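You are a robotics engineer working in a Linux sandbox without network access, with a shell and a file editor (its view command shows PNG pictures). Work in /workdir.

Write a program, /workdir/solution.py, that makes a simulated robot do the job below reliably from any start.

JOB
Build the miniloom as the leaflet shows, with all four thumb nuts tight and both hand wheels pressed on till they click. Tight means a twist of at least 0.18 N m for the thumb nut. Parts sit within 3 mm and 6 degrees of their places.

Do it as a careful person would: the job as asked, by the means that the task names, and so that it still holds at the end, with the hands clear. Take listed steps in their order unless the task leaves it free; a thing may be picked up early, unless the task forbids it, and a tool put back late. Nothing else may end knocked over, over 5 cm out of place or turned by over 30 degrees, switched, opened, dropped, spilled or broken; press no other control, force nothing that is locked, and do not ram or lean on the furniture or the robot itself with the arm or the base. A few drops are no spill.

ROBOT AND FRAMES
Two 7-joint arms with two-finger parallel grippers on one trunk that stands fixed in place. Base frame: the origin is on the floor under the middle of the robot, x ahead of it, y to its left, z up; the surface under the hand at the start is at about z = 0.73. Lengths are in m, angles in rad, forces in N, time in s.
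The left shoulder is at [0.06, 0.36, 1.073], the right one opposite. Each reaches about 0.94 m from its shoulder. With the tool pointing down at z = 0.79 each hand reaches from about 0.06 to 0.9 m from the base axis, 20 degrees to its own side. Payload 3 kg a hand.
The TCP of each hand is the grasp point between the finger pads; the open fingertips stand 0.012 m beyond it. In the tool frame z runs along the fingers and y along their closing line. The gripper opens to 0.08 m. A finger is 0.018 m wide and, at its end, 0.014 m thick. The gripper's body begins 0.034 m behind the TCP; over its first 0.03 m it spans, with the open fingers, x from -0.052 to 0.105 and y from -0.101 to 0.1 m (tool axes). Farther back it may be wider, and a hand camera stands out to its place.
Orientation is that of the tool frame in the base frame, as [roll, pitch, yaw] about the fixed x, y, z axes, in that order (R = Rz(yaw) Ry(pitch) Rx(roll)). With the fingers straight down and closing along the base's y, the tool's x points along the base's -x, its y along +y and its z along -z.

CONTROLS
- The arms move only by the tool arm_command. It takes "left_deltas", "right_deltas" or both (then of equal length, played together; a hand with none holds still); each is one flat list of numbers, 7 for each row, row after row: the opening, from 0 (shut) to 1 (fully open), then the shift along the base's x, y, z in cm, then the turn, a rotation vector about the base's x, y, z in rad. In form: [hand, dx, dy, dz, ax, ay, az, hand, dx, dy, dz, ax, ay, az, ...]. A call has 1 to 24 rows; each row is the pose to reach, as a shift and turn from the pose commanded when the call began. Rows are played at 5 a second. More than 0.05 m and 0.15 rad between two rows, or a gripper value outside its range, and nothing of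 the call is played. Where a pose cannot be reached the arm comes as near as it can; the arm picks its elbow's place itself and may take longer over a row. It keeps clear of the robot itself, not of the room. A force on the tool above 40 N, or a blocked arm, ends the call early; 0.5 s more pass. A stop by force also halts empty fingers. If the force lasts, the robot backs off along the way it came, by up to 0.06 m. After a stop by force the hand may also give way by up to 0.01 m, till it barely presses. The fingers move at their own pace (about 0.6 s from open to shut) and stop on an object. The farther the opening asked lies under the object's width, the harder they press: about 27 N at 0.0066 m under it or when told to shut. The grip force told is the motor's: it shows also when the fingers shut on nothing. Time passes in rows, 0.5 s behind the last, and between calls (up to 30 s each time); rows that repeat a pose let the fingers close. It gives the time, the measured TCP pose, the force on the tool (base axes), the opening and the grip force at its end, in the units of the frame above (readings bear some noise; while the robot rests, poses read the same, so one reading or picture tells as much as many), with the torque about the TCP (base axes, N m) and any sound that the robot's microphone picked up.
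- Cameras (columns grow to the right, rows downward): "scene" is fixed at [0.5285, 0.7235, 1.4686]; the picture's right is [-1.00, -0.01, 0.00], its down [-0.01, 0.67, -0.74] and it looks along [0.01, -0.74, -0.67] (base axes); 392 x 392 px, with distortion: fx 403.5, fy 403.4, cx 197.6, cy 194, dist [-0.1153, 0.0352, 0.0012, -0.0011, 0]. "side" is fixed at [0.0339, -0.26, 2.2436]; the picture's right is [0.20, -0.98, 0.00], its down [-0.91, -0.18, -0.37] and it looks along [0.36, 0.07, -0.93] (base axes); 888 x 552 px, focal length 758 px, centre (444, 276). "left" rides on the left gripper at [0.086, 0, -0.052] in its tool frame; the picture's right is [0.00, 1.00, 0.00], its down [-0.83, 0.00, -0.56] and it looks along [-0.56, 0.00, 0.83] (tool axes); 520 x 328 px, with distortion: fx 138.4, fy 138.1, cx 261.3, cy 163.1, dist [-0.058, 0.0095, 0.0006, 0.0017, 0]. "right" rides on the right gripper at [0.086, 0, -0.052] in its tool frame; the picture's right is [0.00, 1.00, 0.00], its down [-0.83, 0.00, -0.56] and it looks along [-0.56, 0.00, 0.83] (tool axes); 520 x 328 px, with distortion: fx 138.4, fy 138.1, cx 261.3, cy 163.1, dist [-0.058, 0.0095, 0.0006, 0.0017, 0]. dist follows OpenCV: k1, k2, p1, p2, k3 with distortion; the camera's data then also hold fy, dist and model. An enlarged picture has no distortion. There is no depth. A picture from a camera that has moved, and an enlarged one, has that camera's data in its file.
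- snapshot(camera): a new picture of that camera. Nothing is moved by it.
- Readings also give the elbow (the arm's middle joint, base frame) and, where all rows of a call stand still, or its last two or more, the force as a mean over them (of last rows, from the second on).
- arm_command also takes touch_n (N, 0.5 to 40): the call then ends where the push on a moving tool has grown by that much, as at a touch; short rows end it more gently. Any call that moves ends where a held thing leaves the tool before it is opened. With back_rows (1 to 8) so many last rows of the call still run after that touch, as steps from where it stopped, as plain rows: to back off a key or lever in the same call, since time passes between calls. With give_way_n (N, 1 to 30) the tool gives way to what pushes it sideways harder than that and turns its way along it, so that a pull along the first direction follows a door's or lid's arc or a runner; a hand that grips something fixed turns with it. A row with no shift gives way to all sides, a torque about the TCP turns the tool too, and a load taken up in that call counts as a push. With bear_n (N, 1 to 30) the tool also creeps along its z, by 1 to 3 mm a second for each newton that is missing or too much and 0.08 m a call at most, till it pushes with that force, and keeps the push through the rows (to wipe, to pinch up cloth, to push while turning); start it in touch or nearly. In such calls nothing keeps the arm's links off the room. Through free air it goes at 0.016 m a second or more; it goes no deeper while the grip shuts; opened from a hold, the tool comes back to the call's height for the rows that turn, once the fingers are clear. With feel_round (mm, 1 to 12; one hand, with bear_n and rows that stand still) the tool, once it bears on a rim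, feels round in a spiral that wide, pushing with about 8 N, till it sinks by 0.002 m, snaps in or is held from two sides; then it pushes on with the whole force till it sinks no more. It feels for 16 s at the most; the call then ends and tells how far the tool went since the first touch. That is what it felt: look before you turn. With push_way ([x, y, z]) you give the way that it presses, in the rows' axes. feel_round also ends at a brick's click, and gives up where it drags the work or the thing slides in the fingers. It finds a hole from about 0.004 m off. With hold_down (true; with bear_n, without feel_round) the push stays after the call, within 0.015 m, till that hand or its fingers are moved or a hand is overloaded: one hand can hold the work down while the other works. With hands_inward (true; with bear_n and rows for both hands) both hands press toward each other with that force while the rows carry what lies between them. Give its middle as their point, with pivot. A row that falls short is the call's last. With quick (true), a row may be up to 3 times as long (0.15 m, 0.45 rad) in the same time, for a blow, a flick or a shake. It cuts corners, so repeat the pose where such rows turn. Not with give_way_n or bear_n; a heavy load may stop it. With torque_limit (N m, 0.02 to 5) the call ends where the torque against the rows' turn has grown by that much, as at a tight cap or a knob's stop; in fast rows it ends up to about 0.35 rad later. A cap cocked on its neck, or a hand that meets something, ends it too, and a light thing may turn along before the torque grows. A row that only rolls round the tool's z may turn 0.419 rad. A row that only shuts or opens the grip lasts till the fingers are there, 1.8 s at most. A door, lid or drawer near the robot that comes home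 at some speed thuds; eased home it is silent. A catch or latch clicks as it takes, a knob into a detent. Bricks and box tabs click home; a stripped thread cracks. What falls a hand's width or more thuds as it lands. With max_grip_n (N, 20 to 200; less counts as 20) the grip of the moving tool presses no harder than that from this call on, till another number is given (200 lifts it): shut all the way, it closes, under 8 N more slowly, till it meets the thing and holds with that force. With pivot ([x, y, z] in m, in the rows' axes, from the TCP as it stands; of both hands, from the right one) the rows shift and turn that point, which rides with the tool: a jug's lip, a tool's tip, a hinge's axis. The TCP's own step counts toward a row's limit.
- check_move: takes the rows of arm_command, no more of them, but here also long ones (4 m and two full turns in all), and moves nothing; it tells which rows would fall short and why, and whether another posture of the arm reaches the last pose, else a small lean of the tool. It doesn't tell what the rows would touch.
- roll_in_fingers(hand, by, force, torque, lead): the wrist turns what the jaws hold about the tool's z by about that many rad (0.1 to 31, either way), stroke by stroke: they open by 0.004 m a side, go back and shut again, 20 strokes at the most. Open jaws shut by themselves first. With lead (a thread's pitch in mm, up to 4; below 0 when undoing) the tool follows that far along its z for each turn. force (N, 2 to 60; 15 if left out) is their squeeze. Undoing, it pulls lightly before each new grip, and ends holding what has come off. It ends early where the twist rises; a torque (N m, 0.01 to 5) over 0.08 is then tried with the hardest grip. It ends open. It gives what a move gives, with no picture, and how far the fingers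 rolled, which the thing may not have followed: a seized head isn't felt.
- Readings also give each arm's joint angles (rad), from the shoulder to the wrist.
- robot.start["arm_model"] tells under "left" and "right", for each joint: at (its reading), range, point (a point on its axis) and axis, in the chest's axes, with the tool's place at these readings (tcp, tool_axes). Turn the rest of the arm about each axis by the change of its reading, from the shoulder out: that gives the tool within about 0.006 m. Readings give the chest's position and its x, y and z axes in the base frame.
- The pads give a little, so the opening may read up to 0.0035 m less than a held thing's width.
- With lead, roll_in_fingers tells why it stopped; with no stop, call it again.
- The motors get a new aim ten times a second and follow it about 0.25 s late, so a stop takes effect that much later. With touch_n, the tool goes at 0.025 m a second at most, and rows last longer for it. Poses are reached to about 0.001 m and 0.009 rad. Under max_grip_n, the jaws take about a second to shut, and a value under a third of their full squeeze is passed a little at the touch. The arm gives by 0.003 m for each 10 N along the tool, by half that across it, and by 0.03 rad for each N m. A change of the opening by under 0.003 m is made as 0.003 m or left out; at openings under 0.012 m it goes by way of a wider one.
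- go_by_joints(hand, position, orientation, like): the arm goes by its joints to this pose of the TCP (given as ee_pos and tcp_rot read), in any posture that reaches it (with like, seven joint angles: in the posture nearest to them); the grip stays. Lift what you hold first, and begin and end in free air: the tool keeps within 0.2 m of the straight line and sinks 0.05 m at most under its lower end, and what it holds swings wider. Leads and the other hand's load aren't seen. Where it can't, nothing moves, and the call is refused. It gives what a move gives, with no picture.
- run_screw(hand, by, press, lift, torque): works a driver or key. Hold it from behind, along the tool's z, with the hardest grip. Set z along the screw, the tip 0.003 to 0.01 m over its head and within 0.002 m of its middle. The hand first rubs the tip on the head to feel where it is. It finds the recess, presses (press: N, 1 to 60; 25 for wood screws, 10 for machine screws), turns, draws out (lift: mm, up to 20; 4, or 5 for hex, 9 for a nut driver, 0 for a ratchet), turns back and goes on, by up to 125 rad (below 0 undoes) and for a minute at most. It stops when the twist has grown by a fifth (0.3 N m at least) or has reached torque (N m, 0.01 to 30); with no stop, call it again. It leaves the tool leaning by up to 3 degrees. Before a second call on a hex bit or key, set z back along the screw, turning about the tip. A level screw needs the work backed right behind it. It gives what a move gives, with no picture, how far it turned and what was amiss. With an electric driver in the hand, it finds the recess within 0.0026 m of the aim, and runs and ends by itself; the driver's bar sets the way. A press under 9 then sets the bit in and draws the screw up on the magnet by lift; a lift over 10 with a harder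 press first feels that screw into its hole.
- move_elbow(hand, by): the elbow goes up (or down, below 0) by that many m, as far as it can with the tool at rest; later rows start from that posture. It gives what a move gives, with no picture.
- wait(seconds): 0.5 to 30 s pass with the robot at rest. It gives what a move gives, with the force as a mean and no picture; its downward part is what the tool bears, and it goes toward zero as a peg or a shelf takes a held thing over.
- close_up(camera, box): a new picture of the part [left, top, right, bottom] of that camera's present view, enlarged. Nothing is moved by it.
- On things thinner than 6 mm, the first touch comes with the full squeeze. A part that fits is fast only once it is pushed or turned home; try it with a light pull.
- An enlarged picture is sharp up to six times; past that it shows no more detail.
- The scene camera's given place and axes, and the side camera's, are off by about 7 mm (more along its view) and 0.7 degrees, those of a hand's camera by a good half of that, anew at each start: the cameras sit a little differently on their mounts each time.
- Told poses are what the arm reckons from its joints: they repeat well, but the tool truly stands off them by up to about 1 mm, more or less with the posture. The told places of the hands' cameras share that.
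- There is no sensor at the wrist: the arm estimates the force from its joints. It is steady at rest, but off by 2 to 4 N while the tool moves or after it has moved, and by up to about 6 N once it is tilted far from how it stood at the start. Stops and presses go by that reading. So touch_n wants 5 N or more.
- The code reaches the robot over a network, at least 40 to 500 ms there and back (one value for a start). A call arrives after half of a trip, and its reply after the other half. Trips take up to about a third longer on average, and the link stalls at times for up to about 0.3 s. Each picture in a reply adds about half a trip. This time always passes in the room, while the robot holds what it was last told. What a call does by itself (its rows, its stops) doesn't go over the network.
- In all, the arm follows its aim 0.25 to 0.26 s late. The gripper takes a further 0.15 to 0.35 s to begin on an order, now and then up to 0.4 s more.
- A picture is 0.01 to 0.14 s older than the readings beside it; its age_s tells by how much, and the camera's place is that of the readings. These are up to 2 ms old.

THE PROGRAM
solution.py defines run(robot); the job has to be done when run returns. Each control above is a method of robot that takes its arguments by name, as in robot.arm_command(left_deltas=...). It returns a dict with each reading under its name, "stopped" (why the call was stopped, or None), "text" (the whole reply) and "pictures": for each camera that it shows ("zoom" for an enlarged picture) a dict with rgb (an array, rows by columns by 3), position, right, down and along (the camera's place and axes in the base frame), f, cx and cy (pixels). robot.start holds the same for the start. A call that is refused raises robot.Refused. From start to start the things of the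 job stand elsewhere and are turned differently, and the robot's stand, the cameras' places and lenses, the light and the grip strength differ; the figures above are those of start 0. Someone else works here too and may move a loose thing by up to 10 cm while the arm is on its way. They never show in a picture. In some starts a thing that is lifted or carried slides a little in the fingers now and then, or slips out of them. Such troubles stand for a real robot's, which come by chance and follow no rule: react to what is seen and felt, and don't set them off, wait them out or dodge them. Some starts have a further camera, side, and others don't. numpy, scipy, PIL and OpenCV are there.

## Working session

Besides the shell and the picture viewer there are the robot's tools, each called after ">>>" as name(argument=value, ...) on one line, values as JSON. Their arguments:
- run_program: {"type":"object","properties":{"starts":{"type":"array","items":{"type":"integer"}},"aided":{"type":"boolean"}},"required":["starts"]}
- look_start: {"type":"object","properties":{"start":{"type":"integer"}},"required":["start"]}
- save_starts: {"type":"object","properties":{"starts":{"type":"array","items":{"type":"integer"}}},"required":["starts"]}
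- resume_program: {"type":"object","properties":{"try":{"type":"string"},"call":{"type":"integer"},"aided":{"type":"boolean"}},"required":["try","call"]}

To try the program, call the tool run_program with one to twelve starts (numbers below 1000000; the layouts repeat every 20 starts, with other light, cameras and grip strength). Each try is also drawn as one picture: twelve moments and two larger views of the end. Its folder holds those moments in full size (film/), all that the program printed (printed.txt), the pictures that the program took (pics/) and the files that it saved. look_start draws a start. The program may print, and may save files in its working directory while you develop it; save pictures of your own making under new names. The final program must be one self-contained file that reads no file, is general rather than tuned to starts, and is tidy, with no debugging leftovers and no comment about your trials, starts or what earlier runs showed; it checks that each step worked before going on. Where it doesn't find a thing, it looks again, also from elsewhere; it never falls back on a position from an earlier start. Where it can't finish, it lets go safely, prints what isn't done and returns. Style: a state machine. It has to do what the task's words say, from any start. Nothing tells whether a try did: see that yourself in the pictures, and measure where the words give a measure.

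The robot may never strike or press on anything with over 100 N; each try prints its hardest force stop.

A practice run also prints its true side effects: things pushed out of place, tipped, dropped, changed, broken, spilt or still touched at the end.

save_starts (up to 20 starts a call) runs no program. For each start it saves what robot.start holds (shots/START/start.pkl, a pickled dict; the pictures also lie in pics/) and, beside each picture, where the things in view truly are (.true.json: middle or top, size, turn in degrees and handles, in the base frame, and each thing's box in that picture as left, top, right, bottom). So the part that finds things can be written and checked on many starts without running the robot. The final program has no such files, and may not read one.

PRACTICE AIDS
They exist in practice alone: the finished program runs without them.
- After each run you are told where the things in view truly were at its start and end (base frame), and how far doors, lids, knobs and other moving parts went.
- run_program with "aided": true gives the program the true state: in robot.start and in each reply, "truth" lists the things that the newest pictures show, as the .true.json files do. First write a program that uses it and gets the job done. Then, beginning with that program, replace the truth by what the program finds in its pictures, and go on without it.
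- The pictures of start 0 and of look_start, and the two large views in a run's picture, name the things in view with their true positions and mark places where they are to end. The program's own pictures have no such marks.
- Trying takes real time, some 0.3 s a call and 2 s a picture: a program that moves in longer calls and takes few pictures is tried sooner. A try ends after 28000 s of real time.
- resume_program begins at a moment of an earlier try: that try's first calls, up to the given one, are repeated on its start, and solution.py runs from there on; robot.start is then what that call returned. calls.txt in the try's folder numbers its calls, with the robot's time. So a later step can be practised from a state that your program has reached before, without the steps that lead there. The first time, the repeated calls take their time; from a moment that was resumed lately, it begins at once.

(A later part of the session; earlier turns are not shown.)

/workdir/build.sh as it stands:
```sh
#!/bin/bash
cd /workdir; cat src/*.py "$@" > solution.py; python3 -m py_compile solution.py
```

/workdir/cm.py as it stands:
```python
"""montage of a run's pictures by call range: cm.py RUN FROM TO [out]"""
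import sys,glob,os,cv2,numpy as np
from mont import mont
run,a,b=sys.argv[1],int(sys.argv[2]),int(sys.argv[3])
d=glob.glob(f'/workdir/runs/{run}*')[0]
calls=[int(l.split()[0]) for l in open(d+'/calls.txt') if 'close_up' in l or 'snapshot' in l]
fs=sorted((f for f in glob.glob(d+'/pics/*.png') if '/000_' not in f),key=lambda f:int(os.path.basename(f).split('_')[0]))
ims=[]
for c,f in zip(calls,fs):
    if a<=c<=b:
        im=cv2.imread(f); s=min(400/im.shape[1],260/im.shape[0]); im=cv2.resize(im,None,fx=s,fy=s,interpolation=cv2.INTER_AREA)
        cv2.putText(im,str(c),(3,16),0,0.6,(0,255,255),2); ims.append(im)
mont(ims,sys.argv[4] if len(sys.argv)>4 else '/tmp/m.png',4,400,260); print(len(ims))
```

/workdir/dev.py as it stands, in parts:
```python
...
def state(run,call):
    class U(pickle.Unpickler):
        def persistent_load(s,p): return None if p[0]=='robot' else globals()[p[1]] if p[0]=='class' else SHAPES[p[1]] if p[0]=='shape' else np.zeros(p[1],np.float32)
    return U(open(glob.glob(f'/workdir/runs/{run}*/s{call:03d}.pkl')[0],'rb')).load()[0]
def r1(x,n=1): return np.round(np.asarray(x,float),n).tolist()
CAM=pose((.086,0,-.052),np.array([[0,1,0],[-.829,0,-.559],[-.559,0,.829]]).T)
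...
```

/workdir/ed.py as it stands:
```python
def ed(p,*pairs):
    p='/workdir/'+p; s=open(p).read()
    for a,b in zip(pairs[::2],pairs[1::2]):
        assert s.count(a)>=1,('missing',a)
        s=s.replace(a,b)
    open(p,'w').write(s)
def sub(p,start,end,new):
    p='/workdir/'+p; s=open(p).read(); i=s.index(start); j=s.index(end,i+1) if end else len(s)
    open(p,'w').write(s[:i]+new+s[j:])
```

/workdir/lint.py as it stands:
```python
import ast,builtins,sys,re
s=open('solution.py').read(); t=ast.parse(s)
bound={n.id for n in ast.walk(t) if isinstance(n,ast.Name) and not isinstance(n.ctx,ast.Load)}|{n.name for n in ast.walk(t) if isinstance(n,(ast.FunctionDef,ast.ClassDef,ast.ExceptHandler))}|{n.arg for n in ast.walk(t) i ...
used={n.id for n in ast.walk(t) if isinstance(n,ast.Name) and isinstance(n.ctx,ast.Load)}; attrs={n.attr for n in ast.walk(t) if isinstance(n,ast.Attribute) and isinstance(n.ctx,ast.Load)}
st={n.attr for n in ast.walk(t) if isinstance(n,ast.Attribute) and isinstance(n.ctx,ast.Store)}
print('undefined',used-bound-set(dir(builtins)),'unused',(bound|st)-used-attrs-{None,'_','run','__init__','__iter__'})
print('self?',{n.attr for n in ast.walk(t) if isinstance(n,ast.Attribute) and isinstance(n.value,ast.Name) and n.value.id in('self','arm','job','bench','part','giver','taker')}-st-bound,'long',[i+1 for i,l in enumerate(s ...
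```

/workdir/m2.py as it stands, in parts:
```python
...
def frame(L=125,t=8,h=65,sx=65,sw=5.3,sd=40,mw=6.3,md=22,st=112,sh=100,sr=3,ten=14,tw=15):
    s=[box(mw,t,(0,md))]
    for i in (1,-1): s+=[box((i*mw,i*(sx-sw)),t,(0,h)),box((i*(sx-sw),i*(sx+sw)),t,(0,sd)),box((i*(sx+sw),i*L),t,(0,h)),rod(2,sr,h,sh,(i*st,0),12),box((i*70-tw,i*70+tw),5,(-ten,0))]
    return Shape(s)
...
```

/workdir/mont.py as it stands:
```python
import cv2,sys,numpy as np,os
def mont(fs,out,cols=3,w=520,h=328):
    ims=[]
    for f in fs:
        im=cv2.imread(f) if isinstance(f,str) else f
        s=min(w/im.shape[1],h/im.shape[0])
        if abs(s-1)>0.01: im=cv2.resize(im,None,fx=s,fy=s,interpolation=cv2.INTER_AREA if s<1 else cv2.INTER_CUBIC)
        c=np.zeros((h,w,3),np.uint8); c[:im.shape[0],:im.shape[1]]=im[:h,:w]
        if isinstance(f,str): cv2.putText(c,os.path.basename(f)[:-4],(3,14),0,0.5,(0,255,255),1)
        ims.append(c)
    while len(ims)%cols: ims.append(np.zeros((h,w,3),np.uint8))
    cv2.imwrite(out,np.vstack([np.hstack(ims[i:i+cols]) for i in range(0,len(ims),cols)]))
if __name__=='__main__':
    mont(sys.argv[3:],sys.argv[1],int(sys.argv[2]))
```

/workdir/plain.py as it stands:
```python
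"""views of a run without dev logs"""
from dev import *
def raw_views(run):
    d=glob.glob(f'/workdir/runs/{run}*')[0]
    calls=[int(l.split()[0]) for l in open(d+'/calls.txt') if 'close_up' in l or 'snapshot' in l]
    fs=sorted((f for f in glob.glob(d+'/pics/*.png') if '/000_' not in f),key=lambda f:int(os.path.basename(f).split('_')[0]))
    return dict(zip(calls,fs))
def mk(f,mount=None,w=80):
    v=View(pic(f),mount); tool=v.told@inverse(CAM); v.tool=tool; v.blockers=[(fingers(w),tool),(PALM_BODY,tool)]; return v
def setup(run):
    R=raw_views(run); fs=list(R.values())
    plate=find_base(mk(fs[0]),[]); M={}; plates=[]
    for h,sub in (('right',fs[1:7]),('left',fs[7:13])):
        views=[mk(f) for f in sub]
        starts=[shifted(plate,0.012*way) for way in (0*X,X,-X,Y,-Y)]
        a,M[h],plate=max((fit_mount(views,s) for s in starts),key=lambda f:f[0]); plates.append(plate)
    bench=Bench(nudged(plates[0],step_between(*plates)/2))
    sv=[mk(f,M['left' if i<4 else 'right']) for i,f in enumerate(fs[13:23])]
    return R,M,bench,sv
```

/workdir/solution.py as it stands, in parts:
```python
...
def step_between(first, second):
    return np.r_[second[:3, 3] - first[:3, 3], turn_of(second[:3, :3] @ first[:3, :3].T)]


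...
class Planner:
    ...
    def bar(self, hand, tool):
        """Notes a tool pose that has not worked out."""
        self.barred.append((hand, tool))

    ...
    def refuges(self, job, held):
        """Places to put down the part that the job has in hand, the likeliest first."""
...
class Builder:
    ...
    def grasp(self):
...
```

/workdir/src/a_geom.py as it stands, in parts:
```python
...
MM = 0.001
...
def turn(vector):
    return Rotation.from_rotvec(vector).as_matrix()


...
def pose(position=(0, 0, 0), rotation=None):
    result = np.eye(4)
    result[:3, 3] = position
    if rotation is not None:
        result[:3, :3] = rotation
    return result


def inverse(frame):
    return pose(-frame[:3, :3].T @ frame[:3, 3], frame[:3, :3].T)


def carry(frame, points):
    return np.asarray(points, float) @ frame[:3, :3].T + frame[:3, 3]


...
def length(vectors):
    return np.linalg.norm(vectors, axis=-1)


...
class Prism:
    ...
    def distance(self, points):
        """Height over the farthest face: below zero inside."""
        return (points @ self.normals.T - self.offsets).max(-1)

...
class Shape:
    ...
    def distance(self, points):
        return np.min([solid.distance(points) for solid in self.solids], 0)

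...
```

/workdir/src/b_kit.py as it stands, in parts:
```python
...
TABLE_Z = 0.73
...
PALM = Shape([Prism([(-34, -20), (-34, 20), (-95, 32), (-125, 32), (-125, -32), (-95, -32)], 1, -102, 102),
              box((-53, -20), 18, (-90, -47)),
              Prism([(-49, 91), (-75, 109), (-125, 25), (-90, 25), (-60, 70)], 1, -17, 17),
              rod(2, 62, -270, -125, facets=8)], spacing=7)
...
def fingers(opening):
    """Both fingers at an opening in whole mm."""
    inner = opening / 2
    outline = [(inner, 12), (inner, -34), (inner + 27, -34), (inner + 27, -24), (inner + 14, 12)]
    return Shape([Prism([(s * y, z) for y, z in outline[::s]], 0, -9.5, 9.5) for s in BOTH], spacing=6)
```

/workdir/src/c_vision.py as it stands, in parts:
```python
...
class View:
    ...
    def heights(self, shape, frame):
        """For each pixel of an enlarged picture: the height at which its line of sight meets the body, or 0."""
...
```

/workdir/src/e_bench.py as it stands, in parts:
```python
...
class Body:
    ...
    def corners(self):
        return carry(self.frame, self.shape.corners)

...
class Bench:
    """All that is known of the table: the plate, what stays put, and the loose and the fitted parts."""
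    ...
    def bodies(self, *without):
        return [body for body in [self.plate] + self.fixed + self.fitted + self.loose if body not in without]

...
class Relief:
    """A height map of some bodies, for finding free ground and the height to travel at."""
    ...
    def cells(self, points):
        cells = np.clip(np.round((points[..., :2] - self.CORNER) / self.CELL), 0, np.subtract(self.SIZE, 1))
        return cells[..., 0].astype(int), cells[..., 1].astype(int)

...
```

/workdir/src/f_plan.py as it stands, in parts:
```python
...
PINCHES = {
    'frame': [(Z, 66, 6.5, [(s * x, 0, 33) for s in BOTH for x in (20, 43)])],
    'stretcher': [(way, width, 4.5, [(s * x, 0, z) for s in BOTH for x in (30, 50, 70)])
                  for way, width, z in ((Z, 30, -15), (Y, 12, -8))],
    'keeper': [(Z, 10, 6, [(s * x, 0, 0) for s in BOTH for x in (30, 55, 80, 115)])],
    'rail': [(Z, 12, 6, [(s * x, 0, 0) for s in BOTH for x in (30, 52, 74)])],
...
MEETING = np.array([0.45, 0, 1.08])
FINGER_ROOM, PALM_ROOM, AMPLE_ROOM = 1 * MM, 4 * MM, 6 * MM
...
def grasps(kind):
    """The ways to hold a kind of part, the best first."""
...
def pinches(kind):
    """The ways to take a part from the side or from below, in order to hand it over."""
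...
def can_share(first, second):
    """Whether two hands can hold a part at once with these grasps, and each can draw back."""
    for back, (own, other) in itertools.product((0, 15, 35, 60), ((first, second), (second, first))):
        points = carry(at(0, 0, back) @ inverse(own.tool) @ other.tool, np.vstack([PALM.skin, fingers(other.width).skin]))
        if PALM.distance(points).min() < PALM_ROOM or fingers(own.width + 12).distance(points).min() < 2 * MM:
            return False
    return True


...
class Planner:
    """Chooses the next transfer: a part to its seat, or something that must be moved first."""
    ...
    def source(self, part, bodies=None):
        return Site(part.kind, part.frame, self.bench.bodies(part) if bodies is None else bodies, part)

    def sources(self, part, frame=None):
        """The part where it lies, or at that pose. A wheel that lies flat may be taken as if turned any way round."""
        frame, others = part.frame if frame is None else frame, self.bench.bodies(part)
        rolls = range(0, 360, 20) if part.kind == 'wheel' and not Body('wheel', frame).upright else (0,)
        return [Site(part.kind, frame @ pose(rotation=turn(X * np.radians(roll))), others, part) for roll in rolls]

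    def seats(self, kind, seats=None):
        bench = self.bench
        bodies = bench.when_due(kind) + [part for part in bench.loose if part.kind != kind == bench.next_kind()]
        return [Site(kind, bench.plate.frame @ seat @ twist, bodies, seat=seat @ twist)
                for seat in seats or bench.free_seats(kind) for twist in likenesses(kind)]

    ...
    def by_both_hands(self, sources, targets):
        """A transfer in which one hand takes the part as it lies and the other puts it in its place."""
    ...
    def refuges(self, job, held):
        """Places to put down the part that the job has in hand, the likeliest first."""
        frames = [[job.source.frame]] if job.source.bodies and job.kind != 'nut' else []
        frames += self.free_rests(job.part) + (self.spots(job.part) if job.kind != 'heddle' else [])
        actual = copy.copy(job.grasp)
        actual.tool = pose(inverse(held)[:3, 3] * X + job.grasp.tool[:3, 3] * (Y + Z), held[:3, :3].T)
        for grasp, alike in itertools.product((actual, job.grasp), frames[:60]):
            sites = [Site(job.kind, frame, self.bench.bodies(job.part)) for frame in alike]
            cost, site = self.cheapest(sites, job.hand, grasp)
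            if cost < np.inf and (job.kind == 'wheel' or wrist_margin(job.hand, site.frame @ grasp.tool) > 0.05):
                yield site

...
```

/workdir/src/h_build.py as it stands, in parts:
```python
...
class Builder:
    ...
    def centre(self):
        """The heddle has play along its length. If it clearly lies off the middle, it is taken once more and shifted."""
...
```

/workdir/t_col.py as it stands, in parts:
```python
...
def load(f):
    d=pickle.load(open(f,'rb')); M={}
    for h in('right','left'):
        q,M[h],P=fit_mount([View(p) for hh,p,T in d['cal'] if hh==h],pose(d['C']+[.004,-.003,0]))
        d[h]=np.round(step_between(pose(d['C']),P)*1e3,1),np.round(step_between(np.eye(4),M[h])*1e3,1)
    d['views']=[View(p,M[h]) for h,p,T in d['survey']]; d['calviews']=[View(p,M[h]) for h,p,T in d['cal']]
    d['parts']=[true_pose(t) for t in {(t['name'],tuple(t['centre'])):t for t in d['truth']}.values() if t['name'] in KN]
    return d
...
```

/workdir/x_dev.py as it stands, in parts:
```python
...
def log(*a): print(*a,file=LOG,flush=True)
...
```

```bash
cd /workdir && python3 - <<'E'
from plain import *
R=raw_views('053_start480')
for c,f in R.items():
    j=json.load(open(f[:-3]+'json')); axes=np.array([j[n] for n in ('right','down','along')],float).T
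    tool=pose(j['position'],Rotation.from_matrix(axes).as_matrix())@inverse(CAM)
    if length(tool[:3,3]-MEETING)<.08 and c>100: print(c,r1(tool[:3,3]*1e3,0),r1(tool[:3,2],2),r1(tool[:3,1],2))
E
ls runs/053_start480 runs/047_start451 | head -30; grep -n "HANDOVER" runs/0[345]*/log.txt | grep nut | cut -c1-170 | head -20
```

```text
417 [450.0, -8.0, 1079.0] [0.0, 1.0, 0.01] [-0.87, -0.0, 0.5]
428 [450.0, -8.0, 1080.0] [-0.04, 1.0, -0.07] [-0.86, 0.0, 0.5]
439 [450.0, -8.0, 1081.0] [-0.04, 1.0, -0.07] [-0.86, -0.0, 0.5]
450 [450.0, -8.0, 1080.0] [-0.04, 1.0, -0.07] [-0.86, -0.0, 0.51]
461 [449.0, -8.0, 1081.0] [-0.04, 1.0, -0.07] [-0.87, -0.0, 0.5]
476 [434.0, 19.0, 1008.0] [0.09, -0.12, -0.99] [0.78, 0.62, -0.0]
478 [424.0, 2.0, 1007.0] [0.15, -0.02, -0.99] [0.1, 0.99, -0.01]
480 [432.0, -20.0, 1007.0] [0.11, 0.11, -0.99] [-0.72, 0.7, 0.0]
482 [458.0, -26.0, 1008.0] [-0.05, 0.14, -0.99] [-0.95, -0.32, -0.0]
497 [450.0, 8.0, 1081.0] [0.0, -1.0, -0.0] [0.26, -0.0, 0.97]
509 [450.0, -9.0, 1080.0] [-0.0, 1.0, 0.01] [-0.97, -0.0, 0.25]
runs/047_start451:
calls.txt
film
film.png
pics
printed.txt
solution.py

runs/053_start480:
calls.txt
film
film.png
pics
printed.txt
solution.py
runs/032_start68/log.txt:32:501 t960 r1156 approach == right nut mid -0 pitch 0 cost 6.3 from [198.0, -213.0, -14.0] to [-106.0, 84.0, 330.0] HANDOVER
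runs/033_start101/log.txt:343:500 t1068 r1647 approach == left nut mid -0 pitch 0 cost 6.2 from [-106.0, 475.0, -14.0] to [-155.0, 35.0, 330.0] HANDOVER
runs/033_start115/log.txt:313:445 t1070 r1435 approach == right nut mid 1 pitch -18 cost 7.4 from [-112.0, -446.0, -14.0] to [-6.0, -14.0, 329.0] HANDOVER
runs/033_start115/log.txt:345:483 t1146 r1476 approach == right nut mid 1 pitch -18 cost 7.1 from [-74.0, -445.0, -14.0] to [-6.0, -14.0, 329.0] HANDOVER
runs/034_start143/log.txt:509:544 t1250 r1218 approach == right nut mid 0 pitch -0 cost 6.1 from [-137.0, -92.0, 95.0] to [45.0, -65.0, 330.0] HANDOVER
runs/034_start143/log.txt:690:724 t1676 r1589 approach == right nut mid 0 pitch -0 cost 6.1 from [-133.0, -66.0, 118.0] to [45.0, -65.0, 330.0] HANDOVER
runs/043_start332/log.txt:362:482 t883 r1425 approach == left nut mid 0 pitch -0 cost 6.1 from [-125.0, 442.0, -14.0] to [-106.0, 86.0, 330.0] HANDOVER
runs/050_start463/log.txt:450:626 t1166 r1577 approach == left nut mid 0 pitch -0 cost 7.3 from [-116.0, -444.0, -14.0] to [45.0, -64.0, 330.0] HANDOVER
runs/050_start463/log.txt:456:634 t1177 r1585 approach == left nut mid 0 pitch -0 cost 7.3 from [-116.0, -444.0, -14.0] to [45.0, -64.0, 330.0] HANDOVER
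runs/050_start463/log.txt:460:640 t1182 r1590 approach == left nut mid 0 pitch -0 cost 7.3 from [-116.0, -444.0, -14.0] to [45.0, -64.0, 330.0] HANDOVER
runs/050_start463/log.txt:464:646 t1187 r1594 approach == left nut mid 0 pitch -0 cost 7.3 from [-116.0, -444.0, -14.0] to [45.0, -64.0, 330.0] HANDOVER
runs/050_start463/log.txt:468:652 t1192 r1599 approach == left nut mid 0 pitch -0 cost 7.5 from [-116.0, -444.0, -14.0] to [45.0, -64.0, 330.0] HANDOVER
runs/050_start463/log.txt:472:658 t1197 r1605 approach == left nut mid 0 pitch -0 cost 7.5 from [-116.0, -444.0, -14.0] to [45.0, -64.0, 330.0] HANDOVER
runs/050_start463/log.txt:476:664 t1203 r1610 approach == left nut mid 0 pitch -0 cost 7.5 from [-116.0, -444.0, -14.0] to [45.0, -64.0, 330.0] HANDOVER
runs/050_start463/log.txt:480:670 t1208 r1615 approach == left nut mid 0 pitch -0 cost 7.5 from [-116.0, -444.0, -14.0] to [45.0, -64.0, 330.0] HANDOVER
runs/050_start463/log.txt:484:676 t1213 r1620 approach == left nut mid 0 pitch -0 cost 7.5 from [-116.0, -444.0, -14.0] to [45.0, -64.0, 330.0] HANDOVER
runs/050_start463/log.txt:488:682 t1219 r1626 approach == left nut mid 0 pitch -0 cost 7.5 from [-116.0, -444.0, -14.0] to [45.0, -64.0, 330.0] HANDOVER
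runs/050_start463/log.txt:492:688 t1224 r1632 approach == left nut mid -0 pitch 0 cost 7.5 from [-116.0, -444.0, -14.0] to [45.0, -64.0, 330.0] HANDOVER
runs/050_start463/log.txt:497:696 t1238 r1642 approach == left nut mid -1 pitch 18 cost 7.8 from [-116.0, -444.0, -14.0] to [45.0, -65.0, 332.0] HANDOVER
runs/050_start463/log.txt:501:702 t1252 r1652 approach == right nut mid -0 pitch -36 cost 8.4 from [-116.0, -444.0, -14.0] to [44.0, -62.0, 327.0] HANDOVER
```

```bash
cd /workdir && python3 cm.py 053_start480 405 515 /tmp/m480.png; awk '$1>=415 && $1<=440' runs/053_start480/calls.txt | tr '\n' ';'; echo; awk '$1>=460 && $1<=478' runs/053_start480/calls.txt | tr '\n' ';'; python3 - <<'E'
from plain import *
R=raw_views('047_start451')
for c,f in R.items():
    j=json.load(open(f[:-3]+'json')); axes=np.array([j[n] for n in ('right','down','along')],float).T
    tool=pose(j['position'],Rotation.from_matrix(axes).as_matrix())@inverse(CAM)
    if length(tool[:3,3]-MEETING)<.05 and c>100: print(c,r1(tool[:3,3]*1e3,0),r1(tool[:3,2],2),r1(tool[:3,1],2))
E
cat runs/047_start451/printed.txt
```

```text
17
415 806.2 s arm_command;416 809.2 s arm_command;417 809.4 s close_up;418 810.9 s arm_command;419 816.0 s arm_command;420 816.9 s arm_command;421 820.0 s arm_command;422 826.3 s arm_command;423 828.0 s arm_command;424 829.7 s arm_command;425 831.6 s arm_command;426 835.9 s arm_command;427 837.4 s arm_command;428 837.6 s close_up;429 838.8 s arm_command;430 843.9 s arm_command;431 844.8 s arm_command;432 847.9 s arm_command;433 854.1 s arm_command;434 856.0 s arm_command;435 857.8 s arm_command;436 859.6 s arm_command;437 863.9 s arm_command;438 867.4 s arm_command;439 867.6 s close_up;440 868.8 s arm_command;
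460 927.2 s arm_command;461 927.4 s close_up;462 928.6 s arm_command;463 933.6 s arm_command;464 934.5 s arm_command;465 937.6 s arm_command;466 943.9 s arm_command;467 945.6 s arm_command;468 947.3 s arm_command;469 952.4 s arm_command;470 956.8 s arm_command;471 958.5 s arm_command;472 960.1 s arm_command;473 964.5 s arm_command;474 969.6 s arm_command;475 970.5 s arm_command;476 970.6 s close_up;477 973.5 s arm_command;478 973.7 s close_up;588 [449.0, -9.0, 1080.0] [0.0, 1.0, -0.0] [-0.87, 0.0, -0.5]
599 [451.0, -9.0, 1077.0] [-0.14, 0.96, 0.24] [-0.86, 0.0, -0.5]
609 [451.0, -8.0, 1078.0] [-0.15, 0.96, 0.24] [-0.86, -0.0, -0.5]
619 [452.0, -9.0, 1077.0] [-0.15, 0.96, 0.25] [-0.87, -0.0, -0.5]
629 [452.0, -9.0, 1077.0] [-0.15, 0.96, 0.25] [-0.86, 0.0, -0.51]
757 [450.0, -9.0, 1079.0] [0.0, 1.0, 0.01] [-0.25, 0.01, -0.97]
768 [449.0, 8.0, 1080.0] [0.0, -1.0, 0.0] [0.97, 0.0, -0.25]
sight: stopped in row 13 (right hand): the held thing left the tool; the commanded pose is now the measured one
hand_over: the other hand could not take the nut
hand_over: the other hand could not take the nut
hand_over: the other hand could not take the nut
hand_over: the other hand could not take the nut
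hand_over: the other hand could not take the nut
grasp: the nut is not in the fingers
lay_down: the nut had to be laid down
The miniloom is built.
```

View /tmp/m480.png

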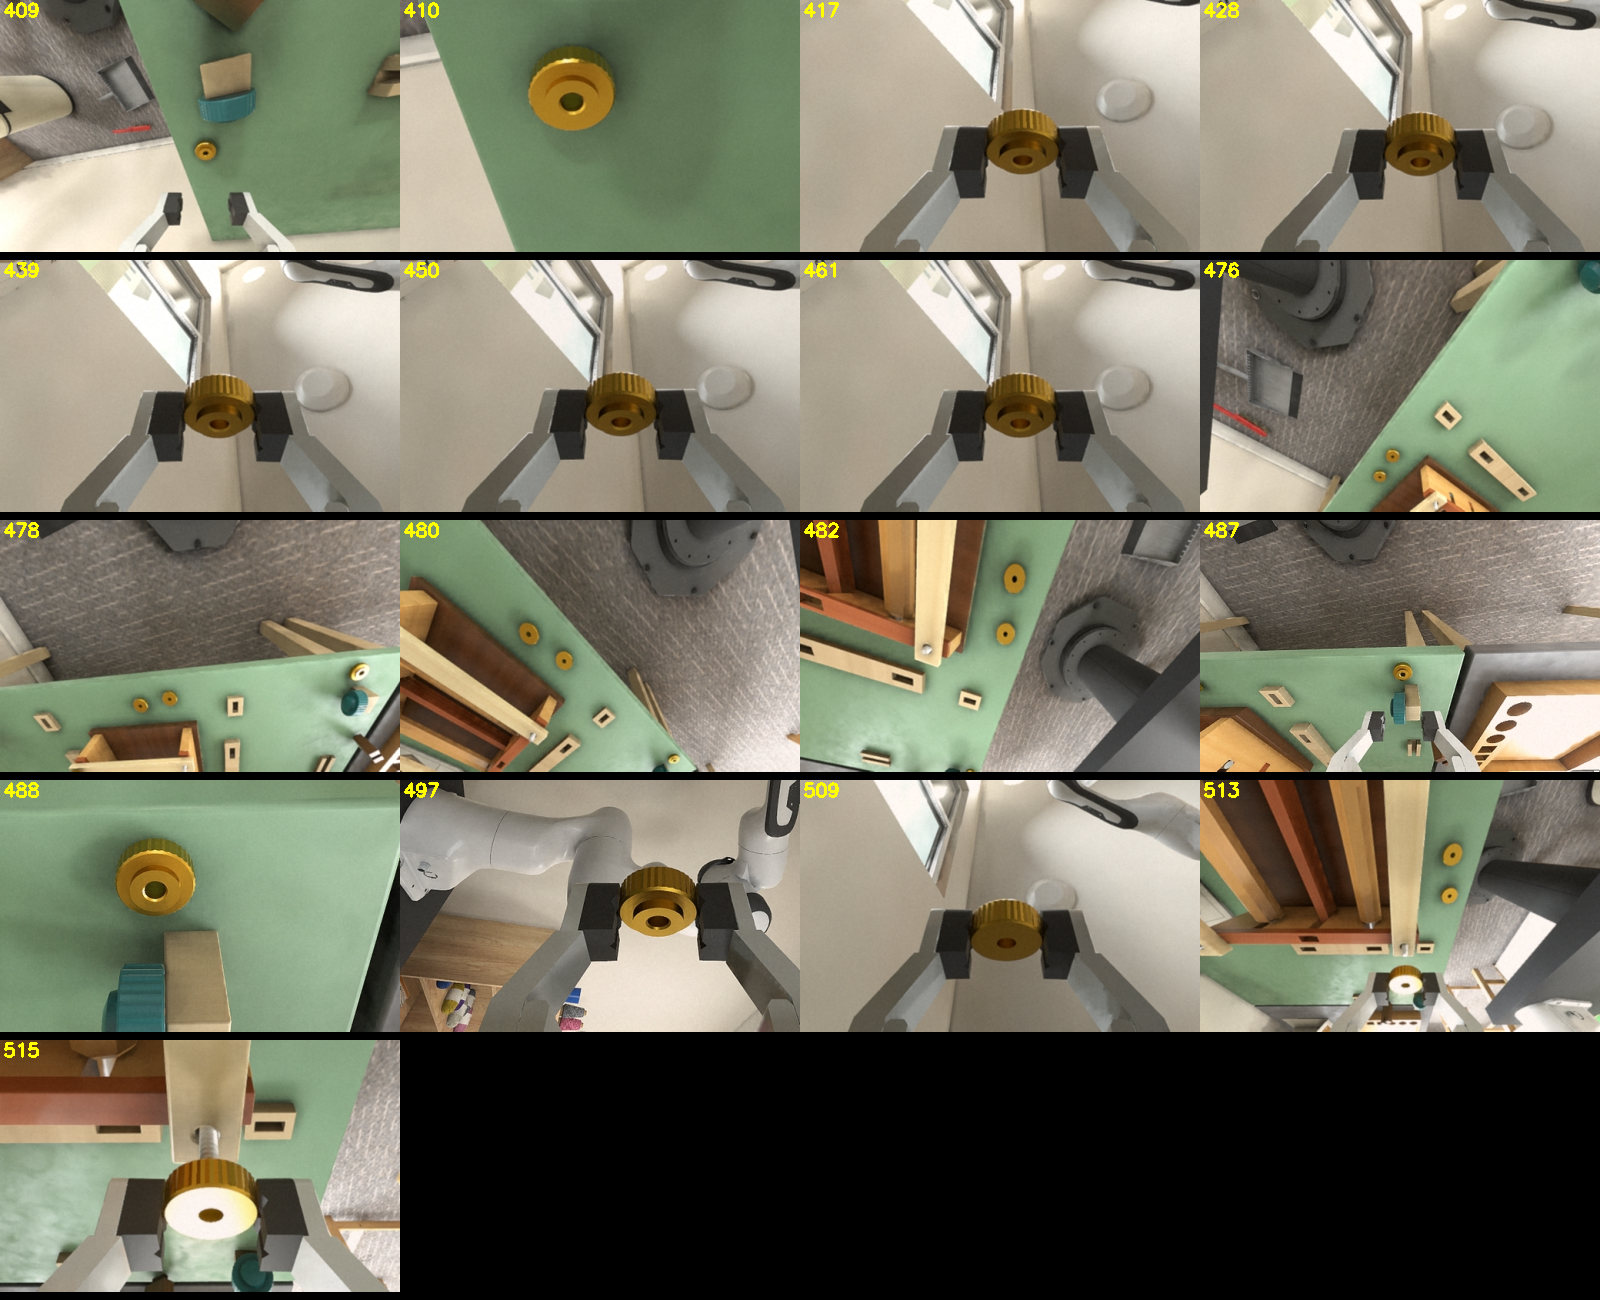

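```bash
cd /workdir && cat > /tmp/sh.py <<'E'
from plain import *
import collections
def both_shut(a,b):
    pts=carry(inverse(a.tool)@b.tool,fingers(b.width).skin); d=fingers(a.width).distance(pts).min()
    pts=carry(inverse(b.tool)@a.tool,fingers(a.width).skin); return min(d,fingers(b.width).distance(pts).min())
res=collections.defaultdict(list)
firsts=[g for g in pinches('nut') if g.tool[2,2]>.99][:1]
for a in firsts:
    for b in grasps('nut'):
        if abs(b.tool[2,0])<.01:
            ang=round(np.degrees(np.arccos(min(1,abs(a.tool[:3,1]@b.tool[:3,1])))))
            res[ang].append((can_share(a,b),round(both_shut(a,b)*1e3,1)))
for k in sorted(res): print(k,res[k])
rng=np.random.default_rng(0)
for kind in PINCHES:
    A=grasps(kind)+pinches(kind); B=grasps(kind); out=[]
    for _ in range(1500):
        a,b=A[rng.integers(len(A))],B[rng.integers(len(B))]
        if can_share(a,b): out.append(both_shut(a,b)*1e3)
    out=np.array(out); print(kind,len(out),[(t,int((out<t).sum())) for t in (0,1,2,3,4)])
E
python3 /tmp/sh.py; grep -n "class Shape" -A45 src/a_geom.py
```

```text
0 [(False, np.float64(-7.0)), (False, np.float64(-7.0))]
15 [(False, np.float64(-5.5)), (False, np.float64(-5.5)), (False, np.float64(-5.5)), (False, np.float64(-5.5))]
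30 [(False, np.float64(-7.4)), (False, np.float64(-7.4)), (False, np.float64(-7.4)), (False, np.float64(-7.4))]
45 [(False, np.float64(-2.9)), (False, np.float64(-2.9)), (False, np.float64(-2.9)), (False, np.float64(-2.9))]
60 [(True, np.float64(-1.7)), (True, np.float64(-1.7)), (True, np.float64(-1.7)), (True, np.float64(-1.7))]
75 [(True, np.float64(0.6)), (True, np.float64(0.6)), (True, np.float64(0.6)), (True, np.float64(0.6))]
90 [(True, np.float64(3.5)), (True, np.float64(3.5))]
frame 151 [(0, 0), (1, 0), (2, 0), (3, 0), (4, 8)]
stretcher 459 [(0, 1), (1, 2), (2, 2), (3, 7), (4, 9)]
keeper 509 [(0, 1), (1, 1), (2, 1), (3, 1), (4, 4)]
rail 421 [(0, 2), (1, 2), (2, 8), (3, 8), (4, 14)]
nut 92 [(0, 12), (1, 56), (2, 57), (3, 62), (4, 92)]
wheel 157 [(0, 0), (1, 0), (2, 10), (3, 22), (4, 34)]
block 544 [(0, 0), (1, 0), (2, 0), (3, 15), (4, 30)]
heddle 412 [(0, 0), (1, 0), (2, 0), (3, 0), (4, 0)]
134:class Shape:
135-    """Prisms less holes, with points sampled along the edges that a camera can see."""
136-
137-    def __init__(self, solids, holes=(), spacing=2.5):
138-        self.solids, self.holes = list(solids), list(holes)
139-        self.corners = np.vstack([solid.corners for solid in self.solids])
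140-        self.skin = np.vstack([solid.skin(2 * spacing * MM) for solid in self.solids])
141-        rows = []
142-        for prism in self.solids + self.holes:
143-            is_hole = prism in self.holes
144-            for start, end, first, second, outline_only in prism.edges():
145-                if is_hole and abs(second @ prism.axis) < 0.5:
146-                    continue
147-                count = int(length(end - start) / (spacing * MM) + 1.137)
148-                for share in (np.arange(count) + 0.5) / count:
149-                    rows.append(np.r_[start + share * (end - start), unit(end - start),
150-                                      -first if is_hole else first, second, outline_only, is_hole])
151-        rows = np.array(rows)
152-        points, first, second = rows[:, :3], rows[:, 6:9], rows[:, 9:12]
153-        probe = 0.3 * MM
154-        real = self.holds(points - probe * (first + second))
155-        for a, b in ((1, 1), (1, -0.5), (-0.5, 1)):
156-            real &= ~self.holds(points + probe * (a * first + b * second))
157-        rows = rows[real]
158-        self.points, self.tangents = rows[:, :3], rows[:, 3:6]
159-        self.outline_only, self.on_hole = rows[:, 12] > 0, rows[:, 13] > 0
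160-        self.first = np.where(self.on_hole[:, None], rows[:, 9:12], rows[:, 6:9])
161-        self.second = rows[:, 9:12]
162-
163-    def holds(self, points, depth=0.0):
164-        inside = self.distance(points) < -depth
165-        for hole in self.holes:
166-            inside &= hole.distance(points) > depth
167-        return inside
168-
169-    def distance(self, points):
170-        return np.min([solid.distance(points) for solid in self.solids], 0)
171-
172-    def hides(self, eye, points, grow):
173-        return np.any([solid.meets(eye, points - eye, grow) < 1 for solid in self.solids], 0)
174-
175-    def edges_seen_from(self, eye):
176-        """Indices of the edge points that face the eye, and which of them lie on the outline."""
177-        sight = unit(eye - self.points)
178-        first, second = (sight * self.first).sum(1), (sight * self.second).sum(1)
179-        outline = (first > 0) != (second > 0)
```

```bash
cd /workdir && cat t_fall2.py | head -60; cat dev.py | head -50
```

```text
from dev import *
import time
from collections import Counter
rng=np.random.default_rng(1); R=lambda a,d:turn(a*np.radians(d))
LIES={'frame':[R(X,90)],'stretcher':[R(X,90)],'beam':[R(X,0)],'keeper':[R(X,0),R(X,90)],'rail':[R(X,0),R(X,90)],'nut':[R(X,0),R(X,180)],'wheel':[R(X,0)],'block':[R(X,90),R(Y,90)],'heddle':[R(X,90)]}
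for kind in sys.argv[1:]:
  for li,lie in enumerate(LIES[kind]):
    C=Counter(); t=time.process_time(); bad=[]
    for s in (500,502,504,515):
        r=f'046_start{s}'; a=[int(l.split()[0]) for l in open(f'runs/{r}/log.txt') if 'approach ==' in l and f' {kind} ' in l and 'ASIDE' not in l and 'HANDOVER' not in l][0]
        for n in range(4):
            B=state(r,a); b=Bench(B.bench.origin); b.plate,b.fixed,b.loose,b.fitted=B.bench.plate,B.bench.fixed,B.bench.loose,B.bench.fitted; p=B.job.part; c0=p.centre.copy(); rel=Relief(b.bodies(p))
            b.loose=[q for q in b.loose if q is p or q.kind!=kind]
            while 1:
                rot=R(Z,rng.uniform(0,360))@lie; c=c0+(B.job.target.frame[:3,3]-c0)*rng.random()*.6+rng.normal(0,.07,3); c[2]=TABLE_Z-(p.shape.corners@rot.T)[:,2].min(); p.frame=pose(c,rot)
                if rel.heights[rel.cells(p.skin)].max()<TABLE_Z+.001 and (c[:2]>b.low).all() and (c[:2]<b.high).all(): break
            out=[]
            for i in range(6):
                T=Planner(b).next_transfer(kind)
                if not T: out.append('NONE'); break
                if (T.sequel or T).target.seat is not None: out.append('ok'); break
                f=(T.sequel or T).target.frame; T.part.frame=laid_flat(T.kind,f) if T.grasp.rough else f; out.append(T.kind[:2]+'~'*T.grasp.rough)
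            C[' '.join(out)]+=1
            if out[-1]!='ok': bad.append((s,r1((c-b.origin[:3,3])[:2]*1e3,0)))
    print(kind,li,dict(C),f'{(time.process_time()-t)/16:.1f}s',*bad,flush=True)
import glob,json,os,sys
for _f in sorted(glob.glob('/workdir/src/*.py')): exec(compile(open(_f).read(),_f,'exec'))
from mont import mont
def pic(f):
    j=json.load(open(f[:-3]+'json')); j['rgb']=cv2.imread(f)[...,::-1].copy(); return j
def ray(v,px):
    d=np.r_[(np.array(px)-v.centre)/v.focal,1]; return v.camera[:3,:3]@d
def hit(v,px,axis,val):
    d=ray(v,px); return v.eye+d*(val-v.eye[axis])/d[axis]
def overlay(v,bodies,s=2,others=()):
    im=cv2.resize(v.rgb[...,::-1].astype(np.uint8),None,fx=s,fy=s,interpolation=cv2.INTER_CUBIC)
    for i,(sh,T) in enumerate(bodies):
        e=Edges(v,sh,T,[b for k,b in enumerate(bodies) if k!=i]+list(others))
        px=v.project(carry(T,sh.points[e.index]))[0]
        for p,o in zip(px,e.outline): cv2.circle(im,tuple(np.int32(((p+.5)*s-.5)*16)),12,(255,0,255) if o else (255,255,0),-1,cv2.LINE_AA,4)
    return im
def ortho(v,origin,u,w,ur,wr,ppm=4,grid=10):
    a=np.arange(ur[0]*ppm,ur[1]*ppm)/ppm; b=np.arange(wr[1]*ppm,wr[0]*ppm,-1)/ppm
    P=np.array(origin)+MM*(a[None,:,None]*np.array(u)+b[:,None,None]*np.array(w))
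    px,ok=v.project(P); im=(sample(v.rgb,px)*ok[...,None])[...,::-1].astype(np.uint8).copy(); o=im.copy()
    for i,x in enumerate(a):
        if x%grid==0: o[:,i]=255; cv2.putText(im,f'{x:.0f}',(i+1,10),0,0.33,(0,255,255),1) if x%(2*grid)==0 else 0
    for i,x in enumerate(b):
        if x%grid==0: o[i]=255; cv2.putText(im,f'{x:.0f}',(1,i-1),0,0.33,(0,255,255),1)
    return cv2.addWeighted(im,0.8,o,0.2,0)
import pickle
Grasp.rough=False
def state(run,call):
    class U(pickle.Unpickler):
        def persistent_load(s,p): return None if p[0]=='robot' else globals()[p[1]] if p[0]=='class' else SHAPES[p[1]] if p[0]=='shape' else np.zeros(p[1],np.float32)
    return U(open(glob.glob(f'/workdir/runs/{run}*/s{call:03d}.pkl')[0],'rb')).load()[0]
def r1(x,n=1): return np.round(np.asarray(x,float),n).tolist()
CAM=pose((.086,0,-.052),np.array([[0,1,0],[-.829,0,-.559],[-.559,0,.829]]).T)
def views_of(run,a,b,B,hands=None):
    d=glob.glob(f'/workdir/runs/{run}*')[0]; out=[]
    if os.path.exists(d+'/looks.pkl'):
        f=open(d+'/looks.pkl','rb'); L=[]
        while f.peek(1): L.append(pickle.load(f))
        J={f:json.load(open(f)) for f in glob.glob(d+'/pics/*.json') if 'true' not in f}
        for n,meta,mount,tool,width in L:
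            if a<n<=b:
                f=min(J,key=lambda f:length(np.subtract(J[f]['position'],meta['position']))+abs(J[f]['cx']-meta['cx'])+abs(J[f].get('age_s',0)-meta.get('age_s',0))+length(np.subtract(J[f]['right'],meta['right'])))
                v=View(pic(f[:-4]+'png'),mount,[(fingers(round(width*1e3)),tool),(PALM_BODY,tool)]); v.n=n; out.append(v)
        return out
    calls=[int(l.split()[0]) for l in open(d+'/calls.txt') if 'close_up' in l or 'snapshot' in l]
    for n,f in zip(calls,sorted(f for f in glob.glob(d+'/pics/*.png') if '/000_' not in f)):
        if a<n<=b:
            v=View(pic(f)); tool=v.told@inverse(CAM); h={'L':'left','R':'right'}[hands[len(out)]]
            v.remount(B.arms[h].mount); v.blockers=[(fingers(80),tool),(PALM_BODY,tool)]; v.n=n; out.append(v)
    return out
```

```bash
cd /workdir && cat > /tmp/ho.py <<'E'
from dev import *
import time
from collections import Counter
R=lambda a,d:turn(a*np.radians(d))
def both_shut(a,b):
    return min(fingers(p.width).distance(carry(inverse(p.tool)@q.tool,fingers(q.width).skin)).min() for p,q in((a,b),(b,a)))
rng=np.random.default_rng(2)
LIES={'nut':[R(X,180),R(X,90)],'wheel':[R(Y,90),R(Y,-90)],'rail':[R(X,90)],'keeper':[R(X,90)],'stretcher':[R(X,90)]}
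for kind in sys.argv[1:]:
  for lie in LIES[kind]:
    C=Counter(); t=time.process_time()
    for s in (500,502,504,515):
        r=f'046_start{s}'; a=[int(l.split()[0]) for l in open(f'runs/{r}/log.txt') if 'approach ==' in l and f' {kind} ' in l and 'ASIDE' not in l and 'HANDOVER' not in l][0]
        for n in range(5):
            B=state(r,a); b=Bench(B.bench.origin); b.plate,b.fixed,b.loose,b.fitted=B.bench.plate,B.bench.fixed,B.bench.loose,B.bench.fitted; p=B.job.part; c0=p.centre.copy(); rel=Relief(b.bodies(p))
            b.loose=[q for q in b.loose if q is p or q.kind!=kind]
            while 1:
                rot=R(Z,rng.uniform(0,360))@lie; c=c0+(B.job.target.frame[:3,3]-c0)*rng.random()*.6+rng.normal(0,.07,3); c[2]=TABLE_Z-(p.shape.corners@rot.T)[:,2].min(); p.frame=pose(c,rot)
                if rel.heights[rel.cells(p.skin)].max()<TABLE_Z+.001 and (c[:2]>b.low).all() and (c[:2]<b.high).all(): break
            P=Planner(b); T=P.by_both_hands(P.sources(p),P.seats(kind))
            C['none' if not T else round(both_shut(T.grasp,T.sequel.grasp)*1e3)]+=1
    print(kind,dict(C),f'{(time.process_time()-t)/20:.1f}s',flush=True)
E
(python3 /tmp/ho.py nut rail > /tmp/ho_a.txt 2>&1 &  python3 /tmp/ho.py wheel keeper stretcher > /tmp/ho_b.txt 2>&1; wait); cat /tmp/ho_a.txt /tmp/ho_b.txt
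```

```text
nut {-2: 7, 1: 4, 3: 2, 4: 6, 0: 1} 0.6s
nut {4: 11, 'none': 7, 3: 2} 0.5s
rail {49: 1, 55: 17, 'none': 1, 67: 1} 0.4s
wheel {'none': 7, 11: 11, 10: 2} 0.4s
wheel {'none': 20} 0.6s
keeper {56: 15, 53: 1, 91: 1, 66: 2, 'none': 1} 0.5s
stretcher {51: 15, 'none': 2, 25: 1, 53: 1, 41: 1} 0.3s
```

```bash
cd /workdir && python3 - <<'E'
from ed import *
ed('src/f_plan.py',
'''    """Whether two hands can hold a part at once with these grasps, and each can draw back."""''',
'''    """Whether two hands can hold a part at once with these grasps, and each can open and draw back."""''',
'''        if PALM.distance(points).min() < PALM_ROOM or fingers(own.width + 12).distance(points).min() < 2 * MM:
''',
'''        finger_room = min(fingers(own.width + wider).distance(points).min() for wider in (0, 12))
        if PALM.distance(points).min() < PALM_ROOM or finger_room < 2.5 * MM:
''',
'''        frames = [[job.source.frame]] if job.source.bodies and job.kind != 'nut' else []
''',
'''        frames = [[job.source.frame]] if job.source.bodies and (job.kind != 'nut' or job.sequel) else []
''')
E
(python3 /tmp/ho.py nut rail > /tmp/ho_a.txt 2>&1 &  python3 /tmp/ho.py wheel keeper stretcher > /tmp/ho_b.txt 2>&1; wait); cat /tmp/ho_a.txt /tmp/ho_b.txt; python3 /tmp/sh.py
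```

```text
nut {4: 15, 3: 5} 0.5s
nut {4: 11, 'none': 7, 3: 2} 0.5s
rail {49: 1, 55: 17, 'none': 1, 67: 1} 0.4s
wheel {'none': 7, 11: 11, 10: 2} 0.3s
wheel {'none': 20} 0.7s
keeper {56: 15, 53: 1, 91: 1, 66: 2, 'none': 1} 0.5s
stretcher {51: 15, 'none': 2, 25: 1, 53: 1, 41: 1} 0.2s
0 [(False, np.float64(-7.0)), (False, np.float64(-7.0))]
15 [(False, np.float64(-5.5)), (False, np.float64(-5.5)), (False, np.float64(-5.5)), (False, np.float64(-5.5))]
30 [(False, np.float64(-7.4)), (False, np.float64(-7.4)), (False, np.float64(-7.4)), (False, np.float64(-7.4))]
45 [(False, np.float64(-2.9)), (False, np.float64(-2.9)), (False, np.float64(-2.9)), (False, np.float64(-2.9))]
60 [(False, np.float64(-1.7)), (False, np.float64(-1.7)), (False, np.float64(-1.7)), (False, np.float64(-1.7))]
75 [(False, np.float64(0.6)), (False, np.float64(0.6)), (False, np.float64(0.6)), (False, np.float64(0.6))]
90 [(True, np.float64(3.5)), (True, np.float64(3.5))]
frame 148 [(0, 0), (1, 0), (2, 0), (3, 0), (4, 8)]
stretcher 454 [(0, 0), (1, 0), (2, 0), (3, 3), (4, 5)]
keeper 506 [(0, 0), (1, 0), (2, 0), (3, 0), (4, 3)]
rail 413 [(0, 0), (1, 0), (2, 0), (3, 0), (4, 6)]
nut 30 [(0, 0), (1, 0), (2, 0), (3, 0), (4, 30)]
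wheel 138 [(0, 0), (1, 0), (2, 0), (3, 5), (4, 17)]
block 538 [(0, 0), (1, 0), (2, 0), (3, 9), (4, 24)]
heddle 412 [(0, 0), (1, 0), (2, 0), (3, 0), (4, 0)]
```

```bash
cd /workdir && cat > /tmp/rf.py <<'E'
from dev import *
R=lambda a,d:turn(a*np.radians(d)); rng=np.random.default_rng(3)
for s in (500,502,504,515):
    r=f'046_start{s}'; a=[int(l.split()[0]) for l in open(f'runs/{r}/log.txt') if 'approach ==' in l and ' nut ' in l and 'ASIDE' not in l and 'HANDOVER' not in l][0]
    B=state(r,a); b=Bench(B.bench.origin); b.plate,b.fixed,b.loose,b.fitted=B.bench.plate,B.bench.fixed,B.bench.loose,B.bench.fitted; p=B.job.part
    p.frame=pose(np.r_[p.centre[:2],TABLE_Z+.006],R(Z,rng.uniform(0,360))@R(X,180))
    P=Planner(b); T=P.by_both_hands(P.sources(p),P.seats('nut'))
    if not T: print(s,'none'); continue
    P.bar(T.hand,T.target.frame@T.grasp.tool)
    ref=next(P.refuges(T,inverse(T.grasp.tool)),None); T2=P.by_both_hands(P.sources(p),P.seats('nut'))
    print(s,ref and r1(step_between(ref.frame,p.frame)*1e3),'other pair:',T2 is not None and (T2.grasp is not T.grasp or T2.hand!=T.hand or T2.sequel.grasp is not T.sequel.grasp))
E
python3 /tmp/rf.py; ./build.sh && python3 lint.py && ./build.sh x_dev.py; rm -rf /tmp/src_054; cp -r src /tmp/src_054; df -h /workdir | tail -1
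```

```text
500 [0.0, 0.0, 0.0, 0.0, 0.0, 0.0] other pair: True
502 [0.0, 0.0, 0.0, 0.0, 0.0, 0.0] other pair: True
504 [0.0, 0.0, 0.0, 0.0, 0.0, 0.0] other pair: True
515 [0.0, 0.0, 0.0, 0.0, 0.0, 0.0] other pair: True
undefined set() unused set()
self? set() long [] 2323
/dev/vda        252G  6.8G   75G   9% /
```

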